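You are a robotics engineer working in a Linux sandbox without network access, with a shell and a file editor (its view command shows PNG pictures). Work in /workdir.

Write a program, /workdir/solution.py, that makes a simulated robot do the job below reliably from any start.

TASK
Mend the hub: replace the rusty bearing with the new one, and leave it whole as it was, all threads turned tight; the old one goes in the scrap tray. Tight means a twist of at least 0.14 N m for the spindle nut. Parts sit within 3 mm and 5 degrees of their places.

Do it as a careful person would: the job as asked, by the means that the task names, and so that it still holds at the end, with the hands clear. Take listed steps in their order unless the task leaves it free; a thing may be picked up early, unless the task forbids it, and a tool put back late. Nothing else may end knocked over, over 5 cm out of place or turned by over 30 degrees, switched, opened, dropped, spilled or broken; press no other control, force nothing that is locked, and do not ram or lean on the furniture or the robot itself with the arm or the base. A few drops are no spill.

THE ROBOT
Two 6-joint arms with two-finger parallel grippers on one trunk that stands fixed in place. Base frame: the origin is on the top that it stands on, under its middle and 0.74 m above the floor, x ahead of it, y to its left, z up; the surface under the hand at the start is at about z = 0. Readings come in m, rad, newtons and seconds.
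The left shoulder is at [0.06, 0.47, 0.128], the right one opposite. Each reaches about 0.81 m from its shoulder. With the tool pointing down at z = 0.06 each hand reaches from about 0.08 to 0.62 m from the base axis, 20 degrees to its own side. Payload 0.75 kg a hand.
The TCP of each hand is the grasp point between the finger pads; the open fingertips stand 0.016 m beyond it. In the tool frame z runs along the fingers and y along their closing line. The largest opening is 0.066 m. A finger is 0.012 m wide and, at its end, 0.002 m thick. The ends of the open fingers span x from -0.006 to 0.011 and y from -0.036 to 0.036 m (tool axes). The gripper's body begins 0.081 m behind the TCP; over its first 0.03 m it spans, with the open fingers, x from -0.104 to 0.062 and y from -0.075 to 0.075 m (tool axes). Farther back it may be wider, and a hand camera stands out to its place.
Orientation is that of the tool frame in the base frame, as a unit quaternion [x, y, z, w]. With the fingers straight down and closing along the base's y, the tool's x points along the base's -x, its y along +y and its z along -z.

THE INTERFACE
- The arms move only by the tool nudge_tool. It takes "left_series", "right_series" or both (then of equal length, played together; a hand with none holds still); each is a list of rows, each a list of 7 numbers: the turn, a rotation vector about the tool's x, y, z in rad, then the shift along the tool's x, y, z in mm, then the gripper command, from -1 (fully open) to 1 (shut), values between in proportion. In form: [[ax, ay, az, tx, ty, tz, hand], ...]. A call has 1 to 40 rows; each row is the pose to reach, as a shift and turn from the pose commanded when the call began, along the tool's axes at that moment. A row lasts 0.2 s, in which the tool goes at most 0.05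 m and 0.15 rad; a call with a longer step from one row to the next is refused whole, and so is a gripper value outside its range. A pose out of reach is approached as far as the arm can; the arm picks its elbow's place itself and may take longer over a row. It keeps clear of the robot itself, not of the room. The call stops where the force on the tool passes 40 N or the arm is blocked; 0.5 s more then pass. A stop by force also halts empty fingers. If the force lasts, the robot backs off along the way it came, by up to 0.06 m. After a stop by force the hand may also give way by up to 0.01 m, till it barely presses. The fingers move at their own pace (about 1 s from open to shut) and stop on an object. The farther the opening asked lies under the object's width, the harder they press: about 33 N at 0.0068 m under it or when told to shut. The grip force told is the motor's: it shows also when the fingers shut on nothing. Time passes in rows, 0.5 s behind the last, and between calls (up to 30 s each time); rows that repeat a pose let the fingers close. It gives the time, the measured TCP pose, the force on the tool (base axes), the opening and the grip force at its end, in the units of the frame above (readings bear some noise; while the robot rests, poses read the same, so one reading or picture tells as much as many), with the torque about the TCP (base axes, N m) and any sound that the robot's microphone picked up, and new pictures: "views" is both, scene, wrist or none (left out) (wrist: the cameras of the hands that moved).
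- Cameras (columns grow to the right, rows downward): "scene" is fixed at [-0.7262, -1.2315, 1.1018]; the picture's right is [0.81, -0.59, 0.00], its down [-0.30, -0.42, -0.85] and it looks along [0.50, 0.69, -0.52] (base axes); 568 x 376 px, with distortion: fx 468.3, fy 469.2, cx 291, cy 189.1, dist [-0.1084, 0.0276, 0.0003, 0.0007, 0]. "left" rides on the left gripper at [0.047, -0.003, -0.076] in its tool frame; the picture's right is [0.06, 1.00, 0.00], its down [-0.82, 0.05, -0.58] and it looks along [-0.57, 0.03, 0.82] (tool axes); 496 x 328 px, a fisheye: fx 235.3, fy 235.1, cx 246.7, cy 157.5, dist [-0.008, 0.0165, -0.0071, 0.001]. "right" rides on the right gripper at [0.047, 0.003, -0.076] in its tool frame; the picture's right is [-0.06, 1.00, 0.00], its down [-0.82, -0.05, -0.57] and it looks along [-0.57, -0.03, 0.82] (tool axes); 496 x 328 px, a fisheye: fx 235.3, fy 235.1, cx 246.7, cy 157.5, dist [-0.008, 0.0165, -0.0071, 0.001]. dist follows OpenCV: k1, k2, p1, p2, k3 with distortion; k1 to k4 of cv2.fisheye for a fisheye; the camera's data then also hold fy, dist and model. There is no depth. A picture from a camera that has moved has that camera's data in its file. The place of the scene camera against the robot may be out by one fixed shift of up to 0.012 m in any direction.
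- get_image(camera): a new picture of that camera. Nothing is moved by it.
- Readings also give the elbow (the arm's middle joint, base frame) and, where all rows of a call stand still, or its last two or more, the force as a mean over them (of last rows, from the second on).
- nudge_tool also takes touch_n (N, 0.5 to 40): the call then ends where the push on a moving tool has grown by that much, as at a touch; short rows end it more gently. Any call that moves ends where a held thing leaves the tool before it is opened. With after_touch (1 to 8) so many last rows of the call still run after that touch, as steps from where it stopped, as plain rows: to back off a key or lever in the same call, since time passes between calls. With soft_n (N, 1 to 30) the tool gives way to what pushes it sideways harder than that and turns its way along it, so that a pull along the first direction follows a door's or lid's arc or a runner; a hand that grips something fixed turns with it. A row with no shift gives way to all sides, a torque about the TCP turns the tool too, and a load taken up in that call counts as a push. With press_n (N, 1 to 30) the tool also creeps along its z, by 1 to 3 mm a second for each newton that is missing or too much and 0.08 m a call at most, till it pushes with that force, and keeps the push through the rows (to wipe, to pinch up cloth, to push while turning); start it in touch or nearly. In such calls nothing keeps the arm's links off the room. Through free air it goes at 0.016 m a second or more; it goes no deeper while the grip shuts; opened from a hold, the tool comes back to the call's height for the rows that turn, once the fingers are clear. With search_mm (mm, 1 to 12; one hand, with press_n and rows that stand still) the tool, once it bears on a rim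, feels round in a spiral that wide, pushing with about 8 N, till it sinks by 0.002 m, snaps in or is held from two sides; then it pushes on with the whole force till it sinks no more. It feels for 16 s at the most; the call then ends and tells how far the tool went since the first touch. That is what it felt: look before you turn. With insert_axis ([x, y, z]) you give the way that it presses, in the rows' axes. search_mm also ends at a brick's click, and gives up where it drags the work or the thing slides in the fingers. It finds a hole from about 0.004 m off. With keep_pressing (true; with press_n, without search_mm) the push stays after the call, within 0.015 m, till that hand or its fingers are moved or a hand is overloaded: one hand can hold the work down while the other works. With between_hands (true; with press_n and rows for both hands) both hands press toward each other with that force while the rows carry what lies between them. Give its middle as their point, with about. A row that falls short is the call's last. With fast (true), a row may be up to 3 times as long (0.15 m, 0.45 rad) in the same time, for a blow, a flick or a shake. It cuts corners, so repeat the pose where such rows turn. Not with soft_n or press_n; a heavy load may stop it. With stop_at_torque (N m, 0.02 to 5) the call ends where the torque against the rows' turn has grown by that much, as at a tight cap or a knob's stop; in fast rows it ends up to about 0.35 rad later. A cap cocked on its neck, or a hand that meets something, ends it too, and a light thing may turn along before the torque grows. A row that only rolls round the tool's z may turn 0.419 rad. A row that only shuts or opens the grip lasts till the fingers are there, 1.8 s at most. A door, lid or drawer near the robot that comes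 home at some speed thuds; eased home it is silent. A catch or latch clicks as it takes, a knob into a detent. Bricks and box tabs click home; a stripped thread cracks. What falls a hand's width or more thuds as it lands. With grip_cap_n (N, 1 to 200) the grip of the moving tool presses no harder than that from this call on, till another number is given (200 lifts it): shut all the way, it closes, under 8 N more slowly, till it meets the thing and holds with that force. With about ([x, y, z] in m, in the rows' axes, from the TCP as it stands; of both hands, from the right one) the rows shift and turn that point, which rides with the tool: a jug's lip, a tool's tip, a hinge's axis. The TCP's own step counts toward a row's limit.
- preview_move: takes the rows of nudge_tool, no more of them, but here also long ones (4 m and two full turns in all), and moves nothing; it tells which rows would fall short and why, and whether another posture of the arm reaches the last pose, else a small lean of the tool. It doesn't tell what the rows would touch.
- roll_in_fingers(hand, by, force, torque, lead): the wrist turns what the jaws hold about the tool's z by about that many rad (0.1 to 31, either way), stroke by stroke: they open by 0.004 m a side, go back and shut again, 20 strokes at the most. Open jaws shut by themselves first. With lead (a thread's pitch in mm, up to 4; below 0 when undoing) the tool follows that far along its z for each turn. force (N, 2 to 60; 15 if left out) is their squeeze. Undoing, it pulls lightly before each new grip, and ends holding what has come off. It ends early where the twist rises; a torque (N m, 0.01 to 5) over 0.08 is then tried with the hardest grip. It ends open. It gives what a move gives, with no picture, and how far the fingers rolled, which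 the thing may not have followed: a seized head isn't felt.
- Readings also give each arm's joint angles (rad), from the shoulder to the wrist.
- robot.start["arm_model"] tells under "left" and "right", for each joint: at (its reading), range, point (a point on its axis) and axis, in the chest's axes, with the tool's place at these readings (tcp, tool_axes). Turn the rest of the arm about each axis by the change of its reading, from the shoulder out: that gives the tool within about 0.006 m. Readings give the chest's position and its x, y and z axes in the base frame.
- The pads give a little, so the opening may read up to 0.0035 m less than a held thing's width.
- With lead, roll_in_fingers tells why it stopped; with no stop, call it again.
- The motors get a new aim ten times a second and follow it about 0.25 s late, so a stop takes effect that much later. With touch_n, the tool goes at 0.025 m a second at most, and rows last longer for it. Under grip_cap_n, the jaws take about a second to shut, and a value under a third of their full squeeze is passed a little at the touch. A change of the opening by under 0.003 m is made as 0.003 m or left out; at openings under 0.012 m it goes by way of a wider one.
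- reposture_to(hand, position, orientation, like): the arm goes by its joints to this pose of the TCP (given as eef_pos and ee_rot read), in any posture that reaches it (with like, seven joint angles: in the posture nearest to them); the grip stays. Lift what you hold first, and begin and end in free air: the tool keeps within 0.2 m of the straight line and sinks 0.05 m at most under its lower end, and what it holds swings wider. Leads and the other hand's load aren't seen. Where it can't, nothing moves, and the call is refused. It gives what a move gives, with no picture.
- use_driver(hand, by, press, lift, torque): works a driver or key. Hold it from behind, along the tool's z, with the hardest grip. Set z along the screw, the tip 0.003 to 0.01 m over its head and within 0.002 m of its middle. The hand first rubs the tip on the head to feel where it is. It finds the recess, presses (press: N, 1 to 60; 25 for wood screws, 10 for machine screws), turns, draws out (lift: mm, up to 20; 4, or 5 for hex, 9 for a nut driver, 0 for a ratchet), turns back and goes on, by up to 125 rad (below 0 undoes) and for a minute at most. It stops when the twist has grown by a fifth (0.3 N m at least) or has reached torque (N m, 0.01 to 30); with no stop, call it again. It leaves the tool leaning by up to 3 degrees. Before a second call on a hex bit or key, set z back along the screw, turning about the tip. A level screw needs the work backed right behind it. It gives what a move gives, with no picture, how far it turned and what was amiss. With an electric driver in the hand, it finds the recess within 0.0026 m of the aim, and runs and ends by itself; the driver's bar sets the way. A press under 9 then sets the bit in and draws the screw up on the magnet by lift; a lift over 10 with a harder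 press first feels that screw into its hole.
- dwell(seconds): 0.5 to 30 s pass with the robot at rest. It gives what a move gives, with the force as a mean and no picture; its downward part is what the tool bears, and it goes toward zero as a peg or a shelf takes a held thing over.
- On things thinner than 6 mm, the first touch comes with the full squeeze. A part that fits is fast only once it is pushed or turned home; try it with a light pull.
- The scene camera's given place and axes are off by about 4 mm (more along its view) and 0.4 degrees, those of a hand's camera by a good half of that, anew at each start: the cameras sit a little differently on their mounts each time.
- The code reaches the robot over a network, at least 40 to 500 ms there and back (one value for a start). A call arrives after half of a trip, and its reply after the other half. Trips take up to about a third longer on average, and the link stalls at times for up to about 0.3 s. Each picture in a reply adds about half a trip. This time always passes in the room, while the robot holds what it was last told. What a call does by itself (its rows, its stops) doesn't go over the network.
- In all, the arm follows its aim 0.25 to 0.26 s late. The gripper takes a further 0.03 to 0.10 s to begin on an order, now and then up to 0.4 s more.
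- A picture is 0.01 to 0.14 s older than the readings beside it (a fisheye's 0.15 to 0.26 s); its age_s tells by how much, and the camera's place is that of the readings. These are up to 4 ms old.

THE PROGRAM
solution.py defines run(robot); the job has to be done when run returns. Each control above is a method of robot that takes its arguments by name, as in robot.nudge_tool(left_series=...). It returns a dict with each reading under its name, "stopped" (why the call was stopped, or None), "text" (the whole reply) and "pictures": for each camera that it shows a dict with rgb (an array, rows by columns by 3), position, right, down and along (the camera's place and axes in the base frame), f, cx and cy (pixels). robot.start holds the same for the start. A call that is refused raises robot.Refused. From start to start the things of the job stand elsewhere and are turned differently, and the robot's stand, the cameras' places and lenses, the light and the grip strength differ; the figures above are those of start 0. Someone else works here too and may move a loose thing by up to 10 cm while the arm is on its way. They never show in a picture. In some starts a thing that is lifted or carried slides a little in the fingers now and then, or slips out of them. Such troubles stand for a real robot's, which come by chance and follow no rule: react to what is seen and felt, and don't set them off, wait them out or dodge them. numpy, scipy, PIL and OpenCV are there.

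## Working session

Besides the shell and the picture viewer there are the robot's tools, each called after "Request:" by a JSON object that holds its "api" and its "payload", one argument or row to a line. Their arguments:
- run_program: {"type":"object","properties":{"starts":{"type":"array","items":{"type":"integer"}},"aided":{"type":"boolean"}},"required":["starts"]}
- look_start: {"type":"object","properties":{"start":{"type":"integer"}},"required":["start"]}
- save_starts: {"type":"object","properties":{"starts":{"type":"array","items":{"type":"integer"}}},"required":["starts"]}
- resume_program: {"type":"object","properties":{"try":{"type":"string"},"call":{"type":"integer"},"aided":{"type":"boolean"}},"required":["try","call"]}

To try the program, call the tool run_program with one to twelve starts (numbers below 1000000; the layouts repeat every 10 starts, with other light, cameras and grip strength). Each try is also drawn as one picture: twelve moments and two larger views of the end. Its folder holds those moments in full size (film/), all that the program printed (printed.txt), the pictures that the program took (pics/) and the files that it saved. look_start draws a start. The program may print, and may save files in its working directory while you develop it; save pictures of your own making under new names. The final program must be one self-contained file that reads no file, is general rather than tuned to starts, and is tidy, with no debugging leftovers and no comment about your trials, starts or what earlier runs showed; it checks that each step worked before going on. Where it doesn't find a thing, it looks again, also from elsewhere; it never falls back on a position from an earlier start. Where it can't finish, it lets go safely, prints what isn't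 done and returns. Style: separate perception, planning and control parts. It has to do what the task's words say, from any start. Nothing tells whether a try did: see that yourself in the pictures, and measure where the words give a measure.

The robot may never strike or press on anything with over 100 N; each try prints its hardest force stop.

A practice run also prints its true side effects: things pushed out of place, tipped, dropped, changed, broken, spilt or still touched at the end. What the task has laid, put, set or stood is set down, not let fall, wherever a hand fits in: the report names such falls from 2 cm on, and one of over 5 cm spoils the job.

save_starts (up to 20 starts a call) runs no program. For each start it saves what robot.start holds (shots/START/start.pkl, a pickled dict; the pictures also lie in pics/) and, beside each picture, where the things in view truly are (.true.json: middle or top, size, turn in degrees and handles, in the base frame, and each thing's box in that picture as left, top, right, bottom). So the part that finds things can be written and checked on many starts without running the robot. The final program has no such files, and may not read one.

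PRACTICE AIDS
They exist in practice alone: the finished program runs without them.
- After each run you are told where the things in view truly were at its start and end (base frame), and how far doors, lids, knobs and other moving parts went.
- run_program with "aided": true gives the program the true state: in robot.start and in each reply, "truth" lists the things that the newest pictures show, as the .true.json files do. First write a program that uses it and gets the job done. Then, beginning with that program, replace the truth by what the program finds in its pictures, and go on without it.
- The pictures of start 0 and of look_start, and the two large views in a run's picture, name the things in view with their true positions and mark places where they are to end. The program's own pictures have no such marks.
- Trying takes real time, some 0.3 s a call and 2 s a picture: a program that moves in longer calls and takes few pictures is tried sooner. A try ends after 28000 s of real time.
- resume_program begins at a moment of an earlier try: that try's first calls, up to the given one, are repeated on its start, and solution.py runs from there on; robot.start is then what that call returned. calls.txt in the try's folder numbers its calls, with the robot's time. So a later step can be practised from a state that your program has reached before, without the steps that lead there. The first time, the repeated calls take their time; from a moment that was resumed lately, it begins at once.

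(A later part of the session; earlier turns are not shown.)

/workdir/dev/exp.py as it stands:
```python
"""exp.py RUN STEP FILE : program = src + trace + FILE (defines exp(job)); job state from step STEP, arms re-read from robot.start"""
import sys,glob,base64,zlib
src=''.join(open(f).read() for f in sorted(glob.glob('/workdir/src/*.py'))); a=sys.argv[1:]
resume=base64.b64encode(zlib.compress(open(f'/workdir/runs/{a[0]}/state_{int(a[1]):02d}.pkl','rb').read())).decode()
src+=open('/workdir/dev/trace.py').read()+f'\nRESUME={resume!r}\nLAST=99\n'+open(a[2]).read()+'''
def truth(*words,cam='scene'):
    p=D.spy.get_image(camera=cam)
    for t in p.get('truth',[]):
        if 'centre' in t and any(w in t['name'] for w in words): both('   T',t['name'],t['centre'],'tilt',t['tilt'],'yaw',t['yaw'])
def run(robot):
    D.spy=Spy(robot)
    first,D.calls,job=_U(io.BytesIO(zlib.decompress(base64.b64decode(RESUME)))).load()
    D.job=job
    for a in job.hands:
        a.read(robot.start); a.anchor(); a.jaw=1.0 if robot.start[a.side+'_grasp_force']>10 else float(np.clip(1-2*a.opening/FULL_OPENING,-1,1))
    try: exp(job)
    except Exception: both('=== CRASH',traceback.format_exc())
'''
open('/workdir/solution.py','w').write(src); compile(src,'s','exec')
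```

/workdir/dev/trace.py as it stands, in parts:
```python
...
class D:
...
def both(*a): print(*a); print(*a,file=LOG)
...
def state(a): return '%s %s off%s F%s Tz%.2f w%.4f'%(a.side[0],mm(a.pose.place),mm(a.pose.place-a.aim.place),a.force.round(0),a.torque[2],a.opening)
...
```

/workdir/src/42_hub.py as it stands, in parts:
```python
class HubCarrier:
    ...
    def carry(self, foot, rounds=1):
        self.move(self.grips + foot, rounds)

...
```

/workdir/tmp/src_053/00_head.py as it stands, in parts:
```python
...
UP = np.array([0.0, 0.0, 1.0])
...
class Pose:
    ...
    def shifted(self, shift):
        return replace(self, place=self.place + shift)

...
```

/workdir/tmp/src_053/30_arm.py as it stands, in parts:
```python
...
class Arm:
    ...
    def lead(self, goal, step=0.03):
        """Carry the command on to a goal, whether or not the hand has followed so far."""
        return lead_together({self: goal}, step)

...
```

Request:
{"api": "resume_program", "payload": {
  "try": "054_start7",
  "call": 231,
  "aided": true
}}

```text
start 7: the program ran to its end; ended at 493 s after 17 calls; force stops 0; side effects: hub body is still touched; picture: runs/055_start7/film.png
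truly, at the start (base frame, m): new bearing middle [0.247, -0.062, 0.008], turned 151.0 degrees; four-stud hub middle [0.14, 0.05, 0.076], turned -90.0 degrees; red grease cap middle [0.14, 0.05, 0.125], turned -90.0 degrees; scrap tray top [0.178, 0.32, 0.004], turned -70.0 degrees; scrap tray middle [0.178, 0.32, 0.014], turned -70.0 degrees; hub leaflet middle [0.427, 0.148, 0.133], turned -85.0 degrees
truly, at the end (base frame, m): new bearing middle [0.247, -0.062, 0.008], turned 151.0 degrees; four-stud hub middle [0.14, 0.049, 0.108], turned -89.0 degrees; small outer bearing middle [0.14, 0.047, 0.13], turned -89.0 degrees; spindle washer middle [0.013, 0.16, 0.002], turned 21.0 degrees; spindle nut middle [0.076, 0.181, 0.008], turned -132.0 degrees; red grease cap middle [0.19, 0.182, 0.018], turned 58.0 degrees; rusty bearing middle [0.14, 0.051, 0.053], turned -89.0 degrees; scrap tray top [0.178, 0.32, 0.004], turned -70.0 degrees; hub leaflet middle [0.427, 0.148, 0.133], turned -85.0 degrees; scrap tray middle [0.178, 0.32, 0.014], turned -70.0 degrees
90.4  92.6] off[-1.7  0.7 -9.6] F[ -3.   4. -10.] Tz0.14 w0.0110 r [102.7  12.3  95.7] off[ -0.2  -1.  -10.6] F[ -2. -11.  -8.] Tz0.08 w0.0110
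3 True l [176.6  90.4  94.4] off[ -1.4   0.7 -11.8] F[ -3.   4. -14.] Tz0.14 w0.0110 r [102.7  12.8  97. ] off[ -0.2  -0.5 -13.3] F[-1. -9. -9.] Tz-0.01 w0.0110
4 True l [176.4  90.5  95.6] off[ -1.6   0.8 -14.6] F[ -3.   1. -15.] Tz0.13 w0.0110 r [102.8  12.8  97.7] off[ -0.1  -0.5 -16.6] F[  0.  -4. -10.] Tz0.05 w0.0110
5 True l [176.4  90.6  97.7] off[ -1.6   0.9 -16.5] F[ -3.  -0. -15.] Tz0.13 w0.0110 r [103.   12.7  99.4] off[  0.1  -0.6 -18.9] F[  0.  -3. -10.] Tz0.04 w0.0110
6 True l [176.6  90.5  99.5] off[ -1.4   0.8 -18.7] F[ -2.  -1. -17.] Tz0.08 w0.0110 r [103.   12.4 101.1] off[  0.1  -0.9 -21.2] F[  1.  -3. -12.] Tz0.05 w0.0110
7 True l [176.3  91.5 100.6] off[ -1.7   1.8 -21.6] F[ -1.  -2. -19.] Tz0.07 w0.0110 r [104.9  14.2 106.8] off[  2.    0.9 -19.5] F[ 1.  0. -3.] Tz-0.14 w0.0103
8 True l [175.4  92.1 101.7] off[ -2.6   2.4 -24.5] F[ -3.  -1. -20.] Tz0.05 w0.0110 r [105.3  13.6 107.8] off[  2.4   0.3 -22.5] F[ 3.  2. -7.] Tz-0.12 w0.0101
9 True l [175.7  92.  103.7] off[ -2.3   2.3 -26.5] F[ -3.  -0. -19.] Tz0.01 w0.0110 r [105.5  13.9 110. ] off[  2.6   0.6 -24.3] F[  2.   4. -12.] Tz-0.10 w0.0101
10 True l [176.1  92.1 106.4] off[ -1.9   2.4 -27.8] F[ -2.   1. -20.] Tz-0.04 w0.0110 r [105.8  14.  112.2] off[  2.9   0.7 -26.1] F[  2.   4. -13.] Tz-0.11 w0.0101
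11 True l [176.   92.4 110.4] off[ -2.    2.7 -27.8] F[ -2.  -0. -20.] Tz-0.01 w0.0110 r [106.1  14.  115.5] off[  3.2   0.7 -26.8] F[  3.   6. -14.] Tz-0.09 w0.0099
12 True l [175.9  92.6 115.5] off[ -2.1   2.9 -26.7] F[ -2.   0. -21.] Tz0.04 w0.0110 r [106.   14.1 119.4] off[  3.1   0.8 -26.9] F[  2.   3. -13.] Tz-0.10 w0.0099
13 True l [176.1  92.5 119.9] off[ -1.9   2.8 -26.3] F[ -1.  -0. -19.] Tz0.02 w0.0110 r [106.4  13.9 122.3] off[  3.5   0.6 -28. ] F[  3.   4. -12.] Tz-0.10 w0.0099
14 True l [176.5  91.7 123.8] off[ -1.5   2.  -26.4] F[ -2.   1. -18.] Tz-0.03 w0.0110 r [106.4  14.1 125.8] off[  3.5   0.8 -28.5] F[  2.   4. -14.] Tz-0.04 w0.0094
15 True l [176.5  90.2 129.7] off[ -1.5   0.5 -24.5] F[ -1.  -4. -17.] Tz-0.04 w0.0110 r [105.9  13.1 130. ] off[  3.   -0.2 -28.3] F[  2.   2. -14.] Tz-0.07 w0.0094
   T new bearing [0.247, -0.062, 0.008] tilt 0 yaw 151.0
   T four-stud hub [0.14, 0.049, 0.108] tilt 9 yaw -89.0
   T rusty bearing [0.14, 0.051, 0.053] tilt 0 yaw -89.0
   T hub leaflet [0.427, 0.148, 0.133] tilt 0 yaw -85.0
```

```bash
cd /workdir && head -5 runs/055_start7/printed.txt | cut -c1-200; cat > tmp/e_slip2.py <<'EOF'
def exp(job):
    H=job.hands; L,R=H
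    r=D.spy.dwell(seconds=0.5); both('grip force',r['left_grasp_force'],r['right_grasp_force'])
    for k in range(4): L.lead(L.aim.shifted(-0.004*UP),0.008)
    for k in range(16):
        ok=R.lead(R.aim.shifted(0.004*UP),0.008)
        both(k,ok,*[state(h) for h in H[1:]])
        if not ok: break
    truth('four')
EOF
python3 dev/exp.py 054_start7 9 tmp/e_slip2.py
```

```text
l [178.   89.7  90.2] off[0. 0. 0.] F[1. 1. 6.] Tz-0.15 w0.0113
r [102.9  13.3  94.3] off[0. 0. 0.] F[2. 3. 7.] Tz0.09 w0.0110
0 True l [177.4  89.7  90.9] off[-0.6  0.  -3.3] F[-7.  9. -7.] Tz0.14 w0.0113 r [102.6  13.1  94.2] off[-0.3 -0.2 -4.1] F[-2. -9. -4.] Tz-0.02 w0.0110
1 True l [176.8  89.8  91.6] off[-1.2  0.1 -6.6] F[-5.  8. -8.] Tz0.12 w0.0110 r [102.7  12.3  94.6] off[-0.2 -1.  -7.7] F[ -1. -13.  -8.] Tz0.02 w0.0110
2 True l [176.3  90.4  92.6] off[-1.7  0.7 -9.6] F[ -3.   4. -10.] Tz0.14 w0.0110 r [102.7  12.3  95.7] off[ -0.2  -1.  -10.6] F[ -2. -11.  -8.] Tz0.08 w0.0110
```

Request:
{"api": "resume_program", "payload": {
  "try": "054_start7",
  "call": 231,
  "aided": true
}}

```text
start 7: the program ran to its end; ended at 500 s after 22 calls; force stops 0; side effects: hub body is still touched; picture: runs/056_start7/film.png
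truly, at the start (base frame, m): new bearing middle [0.247, -0.062, 0.008], turned 151.0 degrees; four-stud hub middle [0.14, 0.05, 0.076], turned -90.0 degrees; red grease cap middle [0.14, 0.05, 0.125], turned -90.0 degrees; scrap tray top [0.178, 0.32, 0.004], turned -70.0 degrees; scrap tray middle [0.178, 0.32, 0.014], turned -70.0 degrees; hub leaflet middle [0.427, 0.148, 0.133], turned -85.0 degrees
truly, at the end (base frame, m): new bearing middle [0.247, -0.062, 0.008], turned 151.0 degrees; four-stud hub middle [0.141, 0.05, 0.077], turned -99.0 degrees; small outer bearing middle [0.14, 0.05, 0.1], turned -99.0 degrees; spindle washer middle [0.013, 0.16, 0.002], turned 21.0 degrees; spindle nut middle [0.076, 0.181, 0.008], turned -132.0 degrees; red grease cap middle [0.19, 0.182, 0.018], turned 58.0 degrees; scrap tray top [0.178, 0.32, 0.004], turned -70.0 degrees; hub leaflet middle [0.427, 0.148, 0.133], turned -85.0 degrees; scrap tray middle [0.178, 0.32, 0.014], turned -70.0 degrees
grip force 33.3 32.6
0 True r [100.9  14.9  95. ] off[-2.   1.6 -3.3] F[-3. -7. -6.] Tz-0.12 w0.0110
1 True r [101.3  14.9  95.5] off[-1.6  1.6 -6.8] F[-2. -6. -7.] Tz-0.06 w0.0110
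2 True r [102.   14.5  96.2] off[ -0.9   1.2 -10.1] F[ -1.  -0. -11.] Tz-0.01 w0.0110
3 True r [102.1  14.4  96.5] off[ -0.8   1.1 -13.8] F[ -1.   0. -15.] Tz-0.08 w0.0110
4 True r [102.2  13.9  97.6] off[ -0.7   0.6 -16.7] F[ -1.  -2. -17.] Tz-0.04 w0.0110
5 True r [102.4  13.7  98.1] off[ -0.5   0.4 -20.2] F[  0.   3. -17.] Tz-0.08 w0.0110
6 True r [102.5  13.   99.2] off[ -0.4  -0.3 -23.1] F[ -0.   2. -19.] Tz-0.08 w0.0110
7 True r [102.8  12.3 100.4] off[ -0.1  -1.  -25.9] F[  1.   5. -21.] Tz-0.09 w0.0110
8 True r [103.   11.9 101.8] off[  0.1  -1.4 -28.5] F[ -0.   3. -20.] Tz-0.05 w0.0110
9 True r [103.1  11.4 102.9] off[  0.2  -1.9 -31.4] F[ -0.   3. -22.] Tz-0.09 w0.0110
10 True r [103.2  11.1 104.4] off[  0.3  -2.2 -33.9] F[  2.   5. -22.] Tz-0.08 w0.0110
11 True r [103.5  10.8 106. ] off[  0.6  -2.5 -36.3] F[  1.   2. -23.] Tz-0.07 w0.0110
12 True r [103.6  10.3 107.3] off[  0.7  -3.  -39. ] F[  1.   5. -24.] Tz-0.11 w0.0110
13 True r [103.4   9.9 109.7] off[  0.5  -3.4 -40.6] F[ -0.   4. -25.] Tz-0.09 w0.0110
14 True r [103.6   9.9 110.9] off[  0.7  -3.4 -43.4] F[  1.   7. -26.] Tz-0.14 w0.0110
15 True r [103.9   9.6 113.4] off[  1.   -3.7 -44.9] F[  0.   4. -26.] Tz-0.14 w0.0110
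   T four-stud hub [0.141, 0.05, 0.077] tilt 3 yaw -99.0
```

```bash
cd /workdir
cat dev/sub.py; tail -30 runs/054_start6/trace.txt | cut -c1-220
```

```text
def sub(f,*pairs):
    f='/workdir/'+f; s=open(f).read()
    for a,b in pairs:
        assert s.count(a)==1,(f,a,s.count(a)); s=s.replace(a,b)
    open(f,'w').write(s)
 451      . settle n1  r [  69.6 -264.    56.1] off[ 1.5 -0.5 -0.9] F[-0.  2.  6.] Tz-0.03 w0.0660
 456      . settle n1  r [  22.8 -264.1   59.1] off[-1.4  2.4  2.1] F[1. 2. 6.] Tz-0.04 w0.0660
 457      ~ fit_twice pic 457 P([  56.8 -268.8    7.8] tilt 0.4 yaw -0 s0.24) 
 457     < examine P([  56.8 -268.8    7.8] tilt 0.4 yaw -0 s0.24)
 457     > examine outer bearing (P([200.3 164.2   0. ] tilt 0.0 yaw 0 s0.00)) 0.02 0.012
 463      . settle n1  l [178.8 161.4  58.1] off[0.2 0.9 1.1] F[ 1. -2.  7.] Tz-0.01 w0.0660
 468      . settle n1  l [224.  165.4  59.9] off[ 2.  -2.5  2.9] F[ 0. -0.  6.] Tz-0.05 w0.0660
 469      ~ fit_twice pic 469 P([190.9 180.3  11.9] tilt 0.3 yaw 0 s0.37) d grease cap d[-0.1 -3.7 11.4] t0 y43.0
 469     < examine P([0. 0. 0.] tilt 0.0 yaw 0 s0.00)
 469     > examine outer bearing (P([ 32.8 -78.3  40.4] tilt 0.0 yaw 0 s0.00)) 0.02 0.012
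 475      . settle n1  r [ 23.8 -99.8 122.4] off[-0.8  0.6  2.3] F[1. 1. 6.] Tz0.16 w0.0660
 480      . settle n1  r [ 52.9 -66.  122.1] off[-0.6  1.2  2. ] F[1. 2. 5.] Tz0.12 w0.0660
 481      ~ fit_twice pic 481 P([ 35.8 -74.1  40.1] tilt 0.0 yaw -0 s0.11) 
 481     < examine P([ 35.8 -74.1  40.1] tilt 0.0 yaw -0 s0.11)
 481     > examine outer bearing (P([ -23.2 -111.4   40.4] tilt 0.0 yaw 0 s0.00)) 0.02 0.012
 481     > examine outer bearing (P([   9.9 -167.4   40.4] tilt 0.0 yaw 0 s0.00)) 0.02 0.012
 485      . settle n1  r [  27.8 -181.6   97.2] off[ 0.  -1.4 -0.3] F[-0.  2.  6.] Tz-0.02 w0.0660
 490      . settle n1  r [  -9.8 -152.4   99.6] off[-1.8  2.2  2.1] F[0. 2. 5.] Tz-0.02 w0.0660
 491      ~ fit_twice pic 491 P([  17.5 -159.1   40.4] tilt 0.1 yaw 0 s0.12) 
 491     < examine P([  17.5 -159.1   40.4] tilt 0.1 yaw 0 s0.12)
 491     > examine outer bearing (P([  65.9 -134.2   40.4] tilt 0.0 yaw 0 s0.00)) 0.02 0.012
 495      . settle n1  r [  60.1 -153.6   98.4] off[0.3 1.8 0.9] F[-1.  2.  6.] Tz0.03 w0.0660
 500      . settle n1  r [  71.2 -111.    99.5] off[-0.7  2.1  2. ] F[-0.  2.  4.] Tz-0.01 w0.0660
 501      ~ fit_twice pic 501 P([  64.  -154.6   41.3] tilt 0.1 yaw 0 s0.11) 
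 501     < examine P([  64.  -154.6   41.3] tilt 0.1 yaw 0 s0.11)
 501  > remove_hub
 501   > remember
 501    > survey
 511    < survey (   )
=== finished 511
```

```bash
cd /workdir && cat src/10_view.py
```

```text
# -------------------------------------------------------------- perception

def sample(image, pixels):
    """Bilinear values of an image at an array of (column, row) places."""
    flat = np.asarray(pixels, np.float32).reshape(-1, 2)
    rows = np.resize(flat, (-(-len(flat) // 1024), 1024, 2))
    values = cv2.remap(image, rows, None, cv2.INTER_LINEAR)
    values = values.reshape(rows.shape[0] * 1024, -1)[:len(flat)]
    return values.reshape(np.shape(pixels)[:-1] + image.shape[2:])


def camera_of(picture):
    axes = np.array([picture["right"], picture["down"], picture["along"]], float).T
    return Pose(np.array(picture["position"], float), Rotation.from_matrix(axes).as_matrix())


class View:
    """One picture with its camera, its edges and its colours."""

    def __init__(self, picture, camera=None):
        self.camera = camera or camera_of(picture)
        self.focal = np.array([picture["f"], picture.get("fy", picture["f"])])
        self.middle = np.array([picture["cx"], picture["cy"]])
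        self.lens = np.array(picture["dist"], float)
        self.fisheye = picture["model"] == "fisheye"
        rgb = cv2.GaussianBlur(np.asarray(picture["rgb"], np.float32), (0, 0), 0.8)
        self.bright = rgb.mean(axis=2)
        logs = np.log(cv2.GaussianBlur(rgb, (0, 0), 0.8) + 6)
        self.chroma = logs[..., :2] - logs[..., 1:]
        lit = (rgb.max(axis=2) > 6).astype(np.uint8)
        self.usable = cv2.erode(lit, np.ones((5, 5))).astype(np.float32)
        self.usable[[0, 1, -2, -1]] = self.usable[:, [0, 1, -2, -1]] = 0
        self._find_edges(rgb)

    def _find_edges(self, rgb):
        dx, dy = (cv2.Scharr(rgb, -1, *order) / 32 for order in ((1, 0), (0, 1)))
        xx, xy, yy = ((a * b).mean(axis=2) for a, b in ((dx, dx), (dx, dy), (dy, dy)))
        self.tensor = np.dstack([xx + yy, xx - yy, 2 * xy])
        grain = np.percentile(np.sqrt(xx + yy)[self.usable > 0], 30)
        self.faint = 1.5 * grain + 0.012 * cv2.GaussianBlur(self.bright, (0, 0), 3) + 0.3
        self.edges = self.tensor[..., 1:] / (xx + yy + self.faint ** 2)[..., None]

    def _distort(self, radius):
        k = self.lens if self.fisheye else [*self.lens[:2], 0, 0]
        square = radius * radius
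        return 1 + square * (k[0] + square * (k[1] + square * (k[2] + square * k[3])))

    def project(self, points):
        local = (points - self.camera.place) @ self.camera.axes
        side = np.hypot(local[..., 0], local[..., 1]) + 1e-12
        angle = np.minimum(np.arctan2(side, local[..., 2]), 1.45)
        radius = angle if self.fisheye else np.tan(angle)
        scale = radius * self._distort(radius) / side
        return local[..., :2] * scale[..., None] * self.focal + self.middle

    def rays(self, pixels):
        offset = (np.asarray(pixels, float) - self.middle) / self.focal
        seen = np.linalg.norm(offset, axis=-1, keepdims=True) + 1e-12
        radius = seen
        for _ in range(8):
            radius = seen / self._distort(radius)
        angle = radius if self.fisheye else np.arctan(radius)
        local = np.concatenate([offset / seen * np.sin(angle), np.cos(angle)], axis=-1)
        return local @ self.camera.axes.T

    def on_level(self, pixels, z):
        rays = self.rays(pixels)
        reach = (z - self.camera.place[2]) / np.minimum(rays[..., 2:], -1e-3)
        return self.camera.place + rays * reach

    def hide(self, outline):
        """Leave out the part of the picture that a closed outline in space covers."""
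        steps = np.linspace(0, 1, 8, endpoint=False)[:, None, None]
        dense = outline + steps * (np.roll(outline, -1, axis=0) - outline)
        pixels = np.round(self.project(dense.transpose(1, 0, 2).reshape(-1, 3))).astype(np.int32)
        cv2.fillPoly(self.usable, [pixels], 0)
        cv2.polylines(self.usable, [pixels], True, 0, 4)

    def hide_post(self, place, radius, height):
        ends = np.array([at_height(place, 0.0), at_height(place, height)])
        width = 2 * radius * self.focal[0] / norm(ends[1] - self.camera.place)
        cv2.line(self.usable, *np.round(self.project(ends)).astype(int).tolist(), 0, int(width) + 2)


@dataclass
class Shape:
    """The edges of a thing as points with tangents, its round walls, and the tubes that hide them.

    Round its z, a wall is (radius, z) at both ends, and a tube (inner, outer, foot, top).
    """
    points: np.ndarray
    tangents: np.ndarray
    tubes: tuple = ()
    walls: tuple = ()
    period: float = 0.0

    @staticmethod
    def of(*outlines, tubes=(), walls=(), period=0.0):
        return Shape(*(np.vstack(part) for part in zip(*outlines)), tuple(tubes), tuple(walls), period)

    def seen_from(self, eye):
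        """The edge points that an eye sees, and their tangents."""
        outlines = [(self.points, self.tangents)] + [edge for wall in self.walls for edge in silhouette(wall, eye)]
        points, tangents = (np.vstack(part) for part in zip(*outlines))
        rays = (eye - points) / np.linalg.norm(eye - points, axis=1, keepdims=True)
        rise = np.where(np.abs(rays[:, 2]) < 1e-6, 1e-6, rays[:, 2])
        nearest = -(points * rays)[:, :2].sum(axis=1) / ((rays * rays)[:, :2].sum(axis=1) + 1e-12)
        seen = np.ones(len(points), bool)
        for inner, outer, foot, top in self.tubes:
            low, high = np.sort([(foot + 0.0002 - points[:, 2]) / rise, (top - 0.0002 - points[:, 2]) / rise], axis=0)
            low = np.maximum(low, 0.0006)
            radii = [np.linalg.norm((points + rays * t[:, None])[:, :2], axis=1)
                     for t in (np.clip(nearest, low, high), low, high)]
            seen &= ~((high > low) & (radii[0] < outer) & (np.maximum(*radii[1:]) > inner))
        return points[seen], tangents[seen]


def circle(radius, z, middle=(0.0, 0.0), count=None):
    count = count or int(np.clip(2400 * radius, 14, 110))
    angle = np.linspace(0, 2 * np.pi, count, endpoint=False)
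    x, y = np.cos(angle), np.sin(angle)
    return (np.column_stack([middle[0] + radius * x, middle[1] + radius * y, np.full(count, z)]),
            np.column_stack([-y, x, np.zeros(count)]))


def line(start, end, count):
    start, end = np.array(start, float), np.array(end, float)
    steps = (np.arange(count)[:, None] + 0.5) / count
    return start + steps * (end - start), np.tile((end - start) / norm(end - start), (count, 1))


def polygon(sides, radius, z, count, phase=0.0):
    corners = [radius * heading(phase + 2 * np.pi * k / sides) + z * UP for k in range(sides + 1)]
    return [line(a, b, count) for a, b in zip(corners, corners[1:])]


def silhouette(wall, eye):
    """The two lines along which an eye sees a round wall end."""
    (wide, foot), (narrow, top) = wall
    radius, distance = wide + (narrow - wide) * (eye[2] - foot) / (top - foot), norm(eye[:2])
    if abs(radius) >= distance:
        return []
    sides = [heading(bearing_of(eye) + way * np.arccos(radius / distance)) for way in (-1, 1)]
    count = int(np.ceil(500 * (top - foot) * distance / norm(eye)))
    return [line(wide * side + foot * UP, narrow * side + top * UP, count) for side in sides]


def outline_in(view, shape, pose):
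    """The visible edge points of a shape: in space, in the picture, and their normals there."""
    points, tangents = shape.seen_from((view.camera.place - pose.place) @ pose.axes)
    points = pose.apply(points)
    pixels = view.project(points)
    along = view.project(points + 1e-4 * tangents @ pose.axes.T) - pixels
    along /= np.linalg.norm(along, axis=1, keepdims=True) + 1e-12
    return points, pixels, np.column_stack([-along[:, 1], along[:, 0]])


def doubled(normals):
    return np.column_stack([normals[:, 0] ** 2 - normals[:, 1] ** 2, 2 * normals[:, 0] * normals[:, 1]])


def match_shifts(view, shape, pose, shifts):
    """How well the shape lies on the picture's edges after each of the shifts."""
    points, _, normals = outline_in(view, shape, pose)
    pixels = view.project(points + shifts[:, None])
    usable = sample(view.usable, pixels)
    agreement = (sample(view.edges, pixels) * doubled(normals)).sum(axis=2)
    return (agreement * usable).sum(axis=1) / (0.7 * usable.sum(axis=1) + 0.3 * len(points) + 1e-9)


def nearest_edges(view, pixels, normals, reach):
    """For each point, the offset of the best edge along its normal, and that edge's weight."""
    offsets = np.arange(-reach - 0.5, reach + 0.75, 0.5)
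    tensor = sample(view.tensor, pixels[:, None] + offsets[:, None] * normals[:, None])
    agreement = (tensor[..., 1:] * doubled(normals)[:, None]).sum(axis=2)
    strength = np.sqrt(np.maximum(agreement, 0))
    before, here, after = strength[:, :-2], strength[:, 1:-1], strength[:, 2:]
    clear = (here ** 2 / (tensor[:, 1:-1, 0] + sample(view.faint, pixels)[:, None] ** 2 + 1e-9))
    merit = clear * (here >= before) * (here > after)
    best = np.argmax(merit * here ** 0.3 * np.exp(-0.7 * (offsets[1:-1] / reach) ** 2), axis=1)
    pick = np.arange(len(pixels)), best
    bend = np.minimum(before[pick] - 2 * here[pick] + after[pick], -1e-6)
    offset = offsets[1:-1][best] + np.clip(0.25 * (before[pick] - after[pick]) / bend, -0.3, 0.3)
    return offset, merit[pick] * (sample(view.usable, pixels) > 0.99)


def refine(view, shape, pose, spread, prior=None):
    """Pull a pose onto the nearest edges; spread is the doubt in its shift and turn."""
    prior = prior or pose
    stiffness = 1 / np.maximum(spread, 1e-7) ** 2
    for reach in (3.0, 2.5, 2.0, 1.5, 1.5, 1.5):
        points, pixels, normals = outline_in(view, shape, pose)
        offset, weight = nearest_edges(view, pixels, normals, reach)
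        slopes = np.column_stack([((view.project(points + 1e-5 * axis) - pixels) * normals).sum(axis=1)
                                  for axis in np.eye(3)]) / 1e-5
        jacobian = np.hstack([slopes, np.cross(points - pose.place, slopes)])
        drift = np.r_[pose.place - prior.place, turn_vector(pose.axes @ prior.axes.T)]
        step = np.zeros(6)
        for _ in range(3):
            trust = 0.5 * weight / (1 + ((offset - jacobian @ step) / (0.35 * reach)) ** 2) ** 2
            step = np.linalg.solve((jacobian.T * trust) @ jacobian + np.diag(stiffness),
                                   jacobian.T @ (trust * offset) - stiffness * drift)
        pose = Pose(pose.place + step[:3], turn(step[3:]) @ pose.axes)
    _, pixels, normals = outline_in(view, shape, pose)
    offset, weight = nearest_edges(view, pixels, normals, 2.0)
    usable = sample(view.usable, pixels) > 0.99
    support = (weight * np.exp(-0.5 * (offset / 0.8) ** 2)).sum()
    return replace(pose, score=float(support / (0.8 * usable.sum() + 0.2 * len(usable) + 1e-9)))


def search(view, shape, guess, radius, depth, count=4):
    """The best rough poses within radius of a guess and within depth of its height."""
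    sight = guess.apply(shape.points.mean(axis=0)) - view.camera.place
    pitch = max(1.6 * norm(sight) / view.focal[0], radius / 32)
    across = np.arange(-np.ceil(radius / pitch), np.ceil(radius / pitch) + 1) * pitch
    grid = np.stack(np.meshgrid(across, across, [0.0]), axis=-1).reshape(len(across), -1, 3)
    size = np.linalg.norm(shape.points[:, :2], axis=1).max()
    rise = min(pitch * abs(sight[2]) / size, 0.006)
    found = []
    for z in np.arange(-np.floor(depth / rise), np.floor(depth / rise) + 1) * rise:
        shifts = grid + sight * z / sight[2]
        scores = match_shifts(view, shape, guess, shifts.reshape(-1, 3)).reshape(grid.shape[:2])
        peaks = scores >= cv2.dilate(scores, np.ones((5, 5)))
        found += zip(scores[peaks], shifts[peaks])
    found.sort(key=lambda entry: -entry[0])
    return [Pose(guess.place + shift, guess.axes, score) for score, shift in found[:count]]


def best_spin(view, shape, pose, spin):
    """The pose turned about its own axis by up to spin, so that the shape matches best."""
    poses = [replace(pose, axes=pose.axes @ turn(angle * UP)) for angle in np.arange(-spin, spin, 0.025)]
    return max(poses, key=lambda spun: match_shifts(view, shape, spun, np.zeros((1, 3)))[0])
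```

```bash
cd /workdir && grep -n " W \|SAB\|Mishap\|< locate\|> locate" runs/054_start6/trace.txt | tail -14 | cut -c1-200; grep -n "~ fit_twice" runs/054_start6/trace.txt | head -8 | cut -c1-200
```

```text
36:  42      W new bearing [0.143, -0.108, 0.028] tilt 0 yaw 159.0 was [0.143, -0.106, 0.008] 159.0
54:  63    W new bearing [0.045, -0.169, 0.008] tilt 0 yaw 114.0 was [0.143, -0.108, 0.028] 159.0
73:  75      W red grease cap [0.14, 0.049, 0.153] tilt 0 yaw -90.0 was [0.14, 0.05, 0.125] -90.0
91:  94     W red grease cap [0.191, 0.184, 0.018] tilt 0 yaw 43.0 was [0.14, 0.049, 0.153] -90.0
179: 176      W spindle nut [0.14, 0.051, 0.147] tilt 0 yaw 90.0 was [0.14, 0.05, 0.118] -90.0
212: 209      W spindle washer [0.139, 0.05, 0.135] tilt 4 yaw -89.0 was [0.14, 0.051, 0.108] -90.0
213: 209      W spindle nut [0.023, 0.152, 0.008] tilt 0 yaw 19.0 was [0.14, 0.051, 0.147] 90.0
230: 228    W spindle washer [0.261, 0.152, 0.002] tilt 0 yaw 158.0 was [0.139, 0.05, 0.135] -89.0
259:   SAB hub left foot [152.3 -58.2 122.4]
262: 258 Mishap: a stud of the hub is not in the fingers.
286: 288   > locate hub
327: 369    > locate outer bearing
290: 298     ~ fit_twice pic 298 P([142.5 -87.8  -4.9] tilt 1.0 yaw -31 s0.12) 
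295: 310     ~ fit_twice pic 310 P([138.3  57.9  37.9] tilt 1.3 yaw 29 s0.16) our-stud hub d[-1.7  6.9 -2.1] t0 y-90.0
309: 335     ~ fit_twice pic 335 P([  21.5 -123.4   10.3] tilt 2.0 yaw 44 s0.43) 
314: 347     ~ fit_twice pic 347 P([143.9  53.9  -9.2] tilt 0.5 yaw 3 s0.16) 
319: 359     ~ fit_twice pic 359 P([  82.5 -228.6    0.3] tilt 0.5 yaw 14 s0.03) 
324: 369     ~ fit_twice pic 369 P([  21.3 -122.8    8.4] tilt 0.8 yaw 31 s0.44) 
331: 379      ~ fit_twice pic 379 P([  15.9 -121.7   57.8] tilt 0.0 yaw -0 s0.05) 
336: 391      ~ fit_twice pic 391 P([140.5  51.2  93.4] tilt 11.5 yaw -106 s0.29) uter bearing d[0.5 1.2 3.4] t0 y-90.0
```

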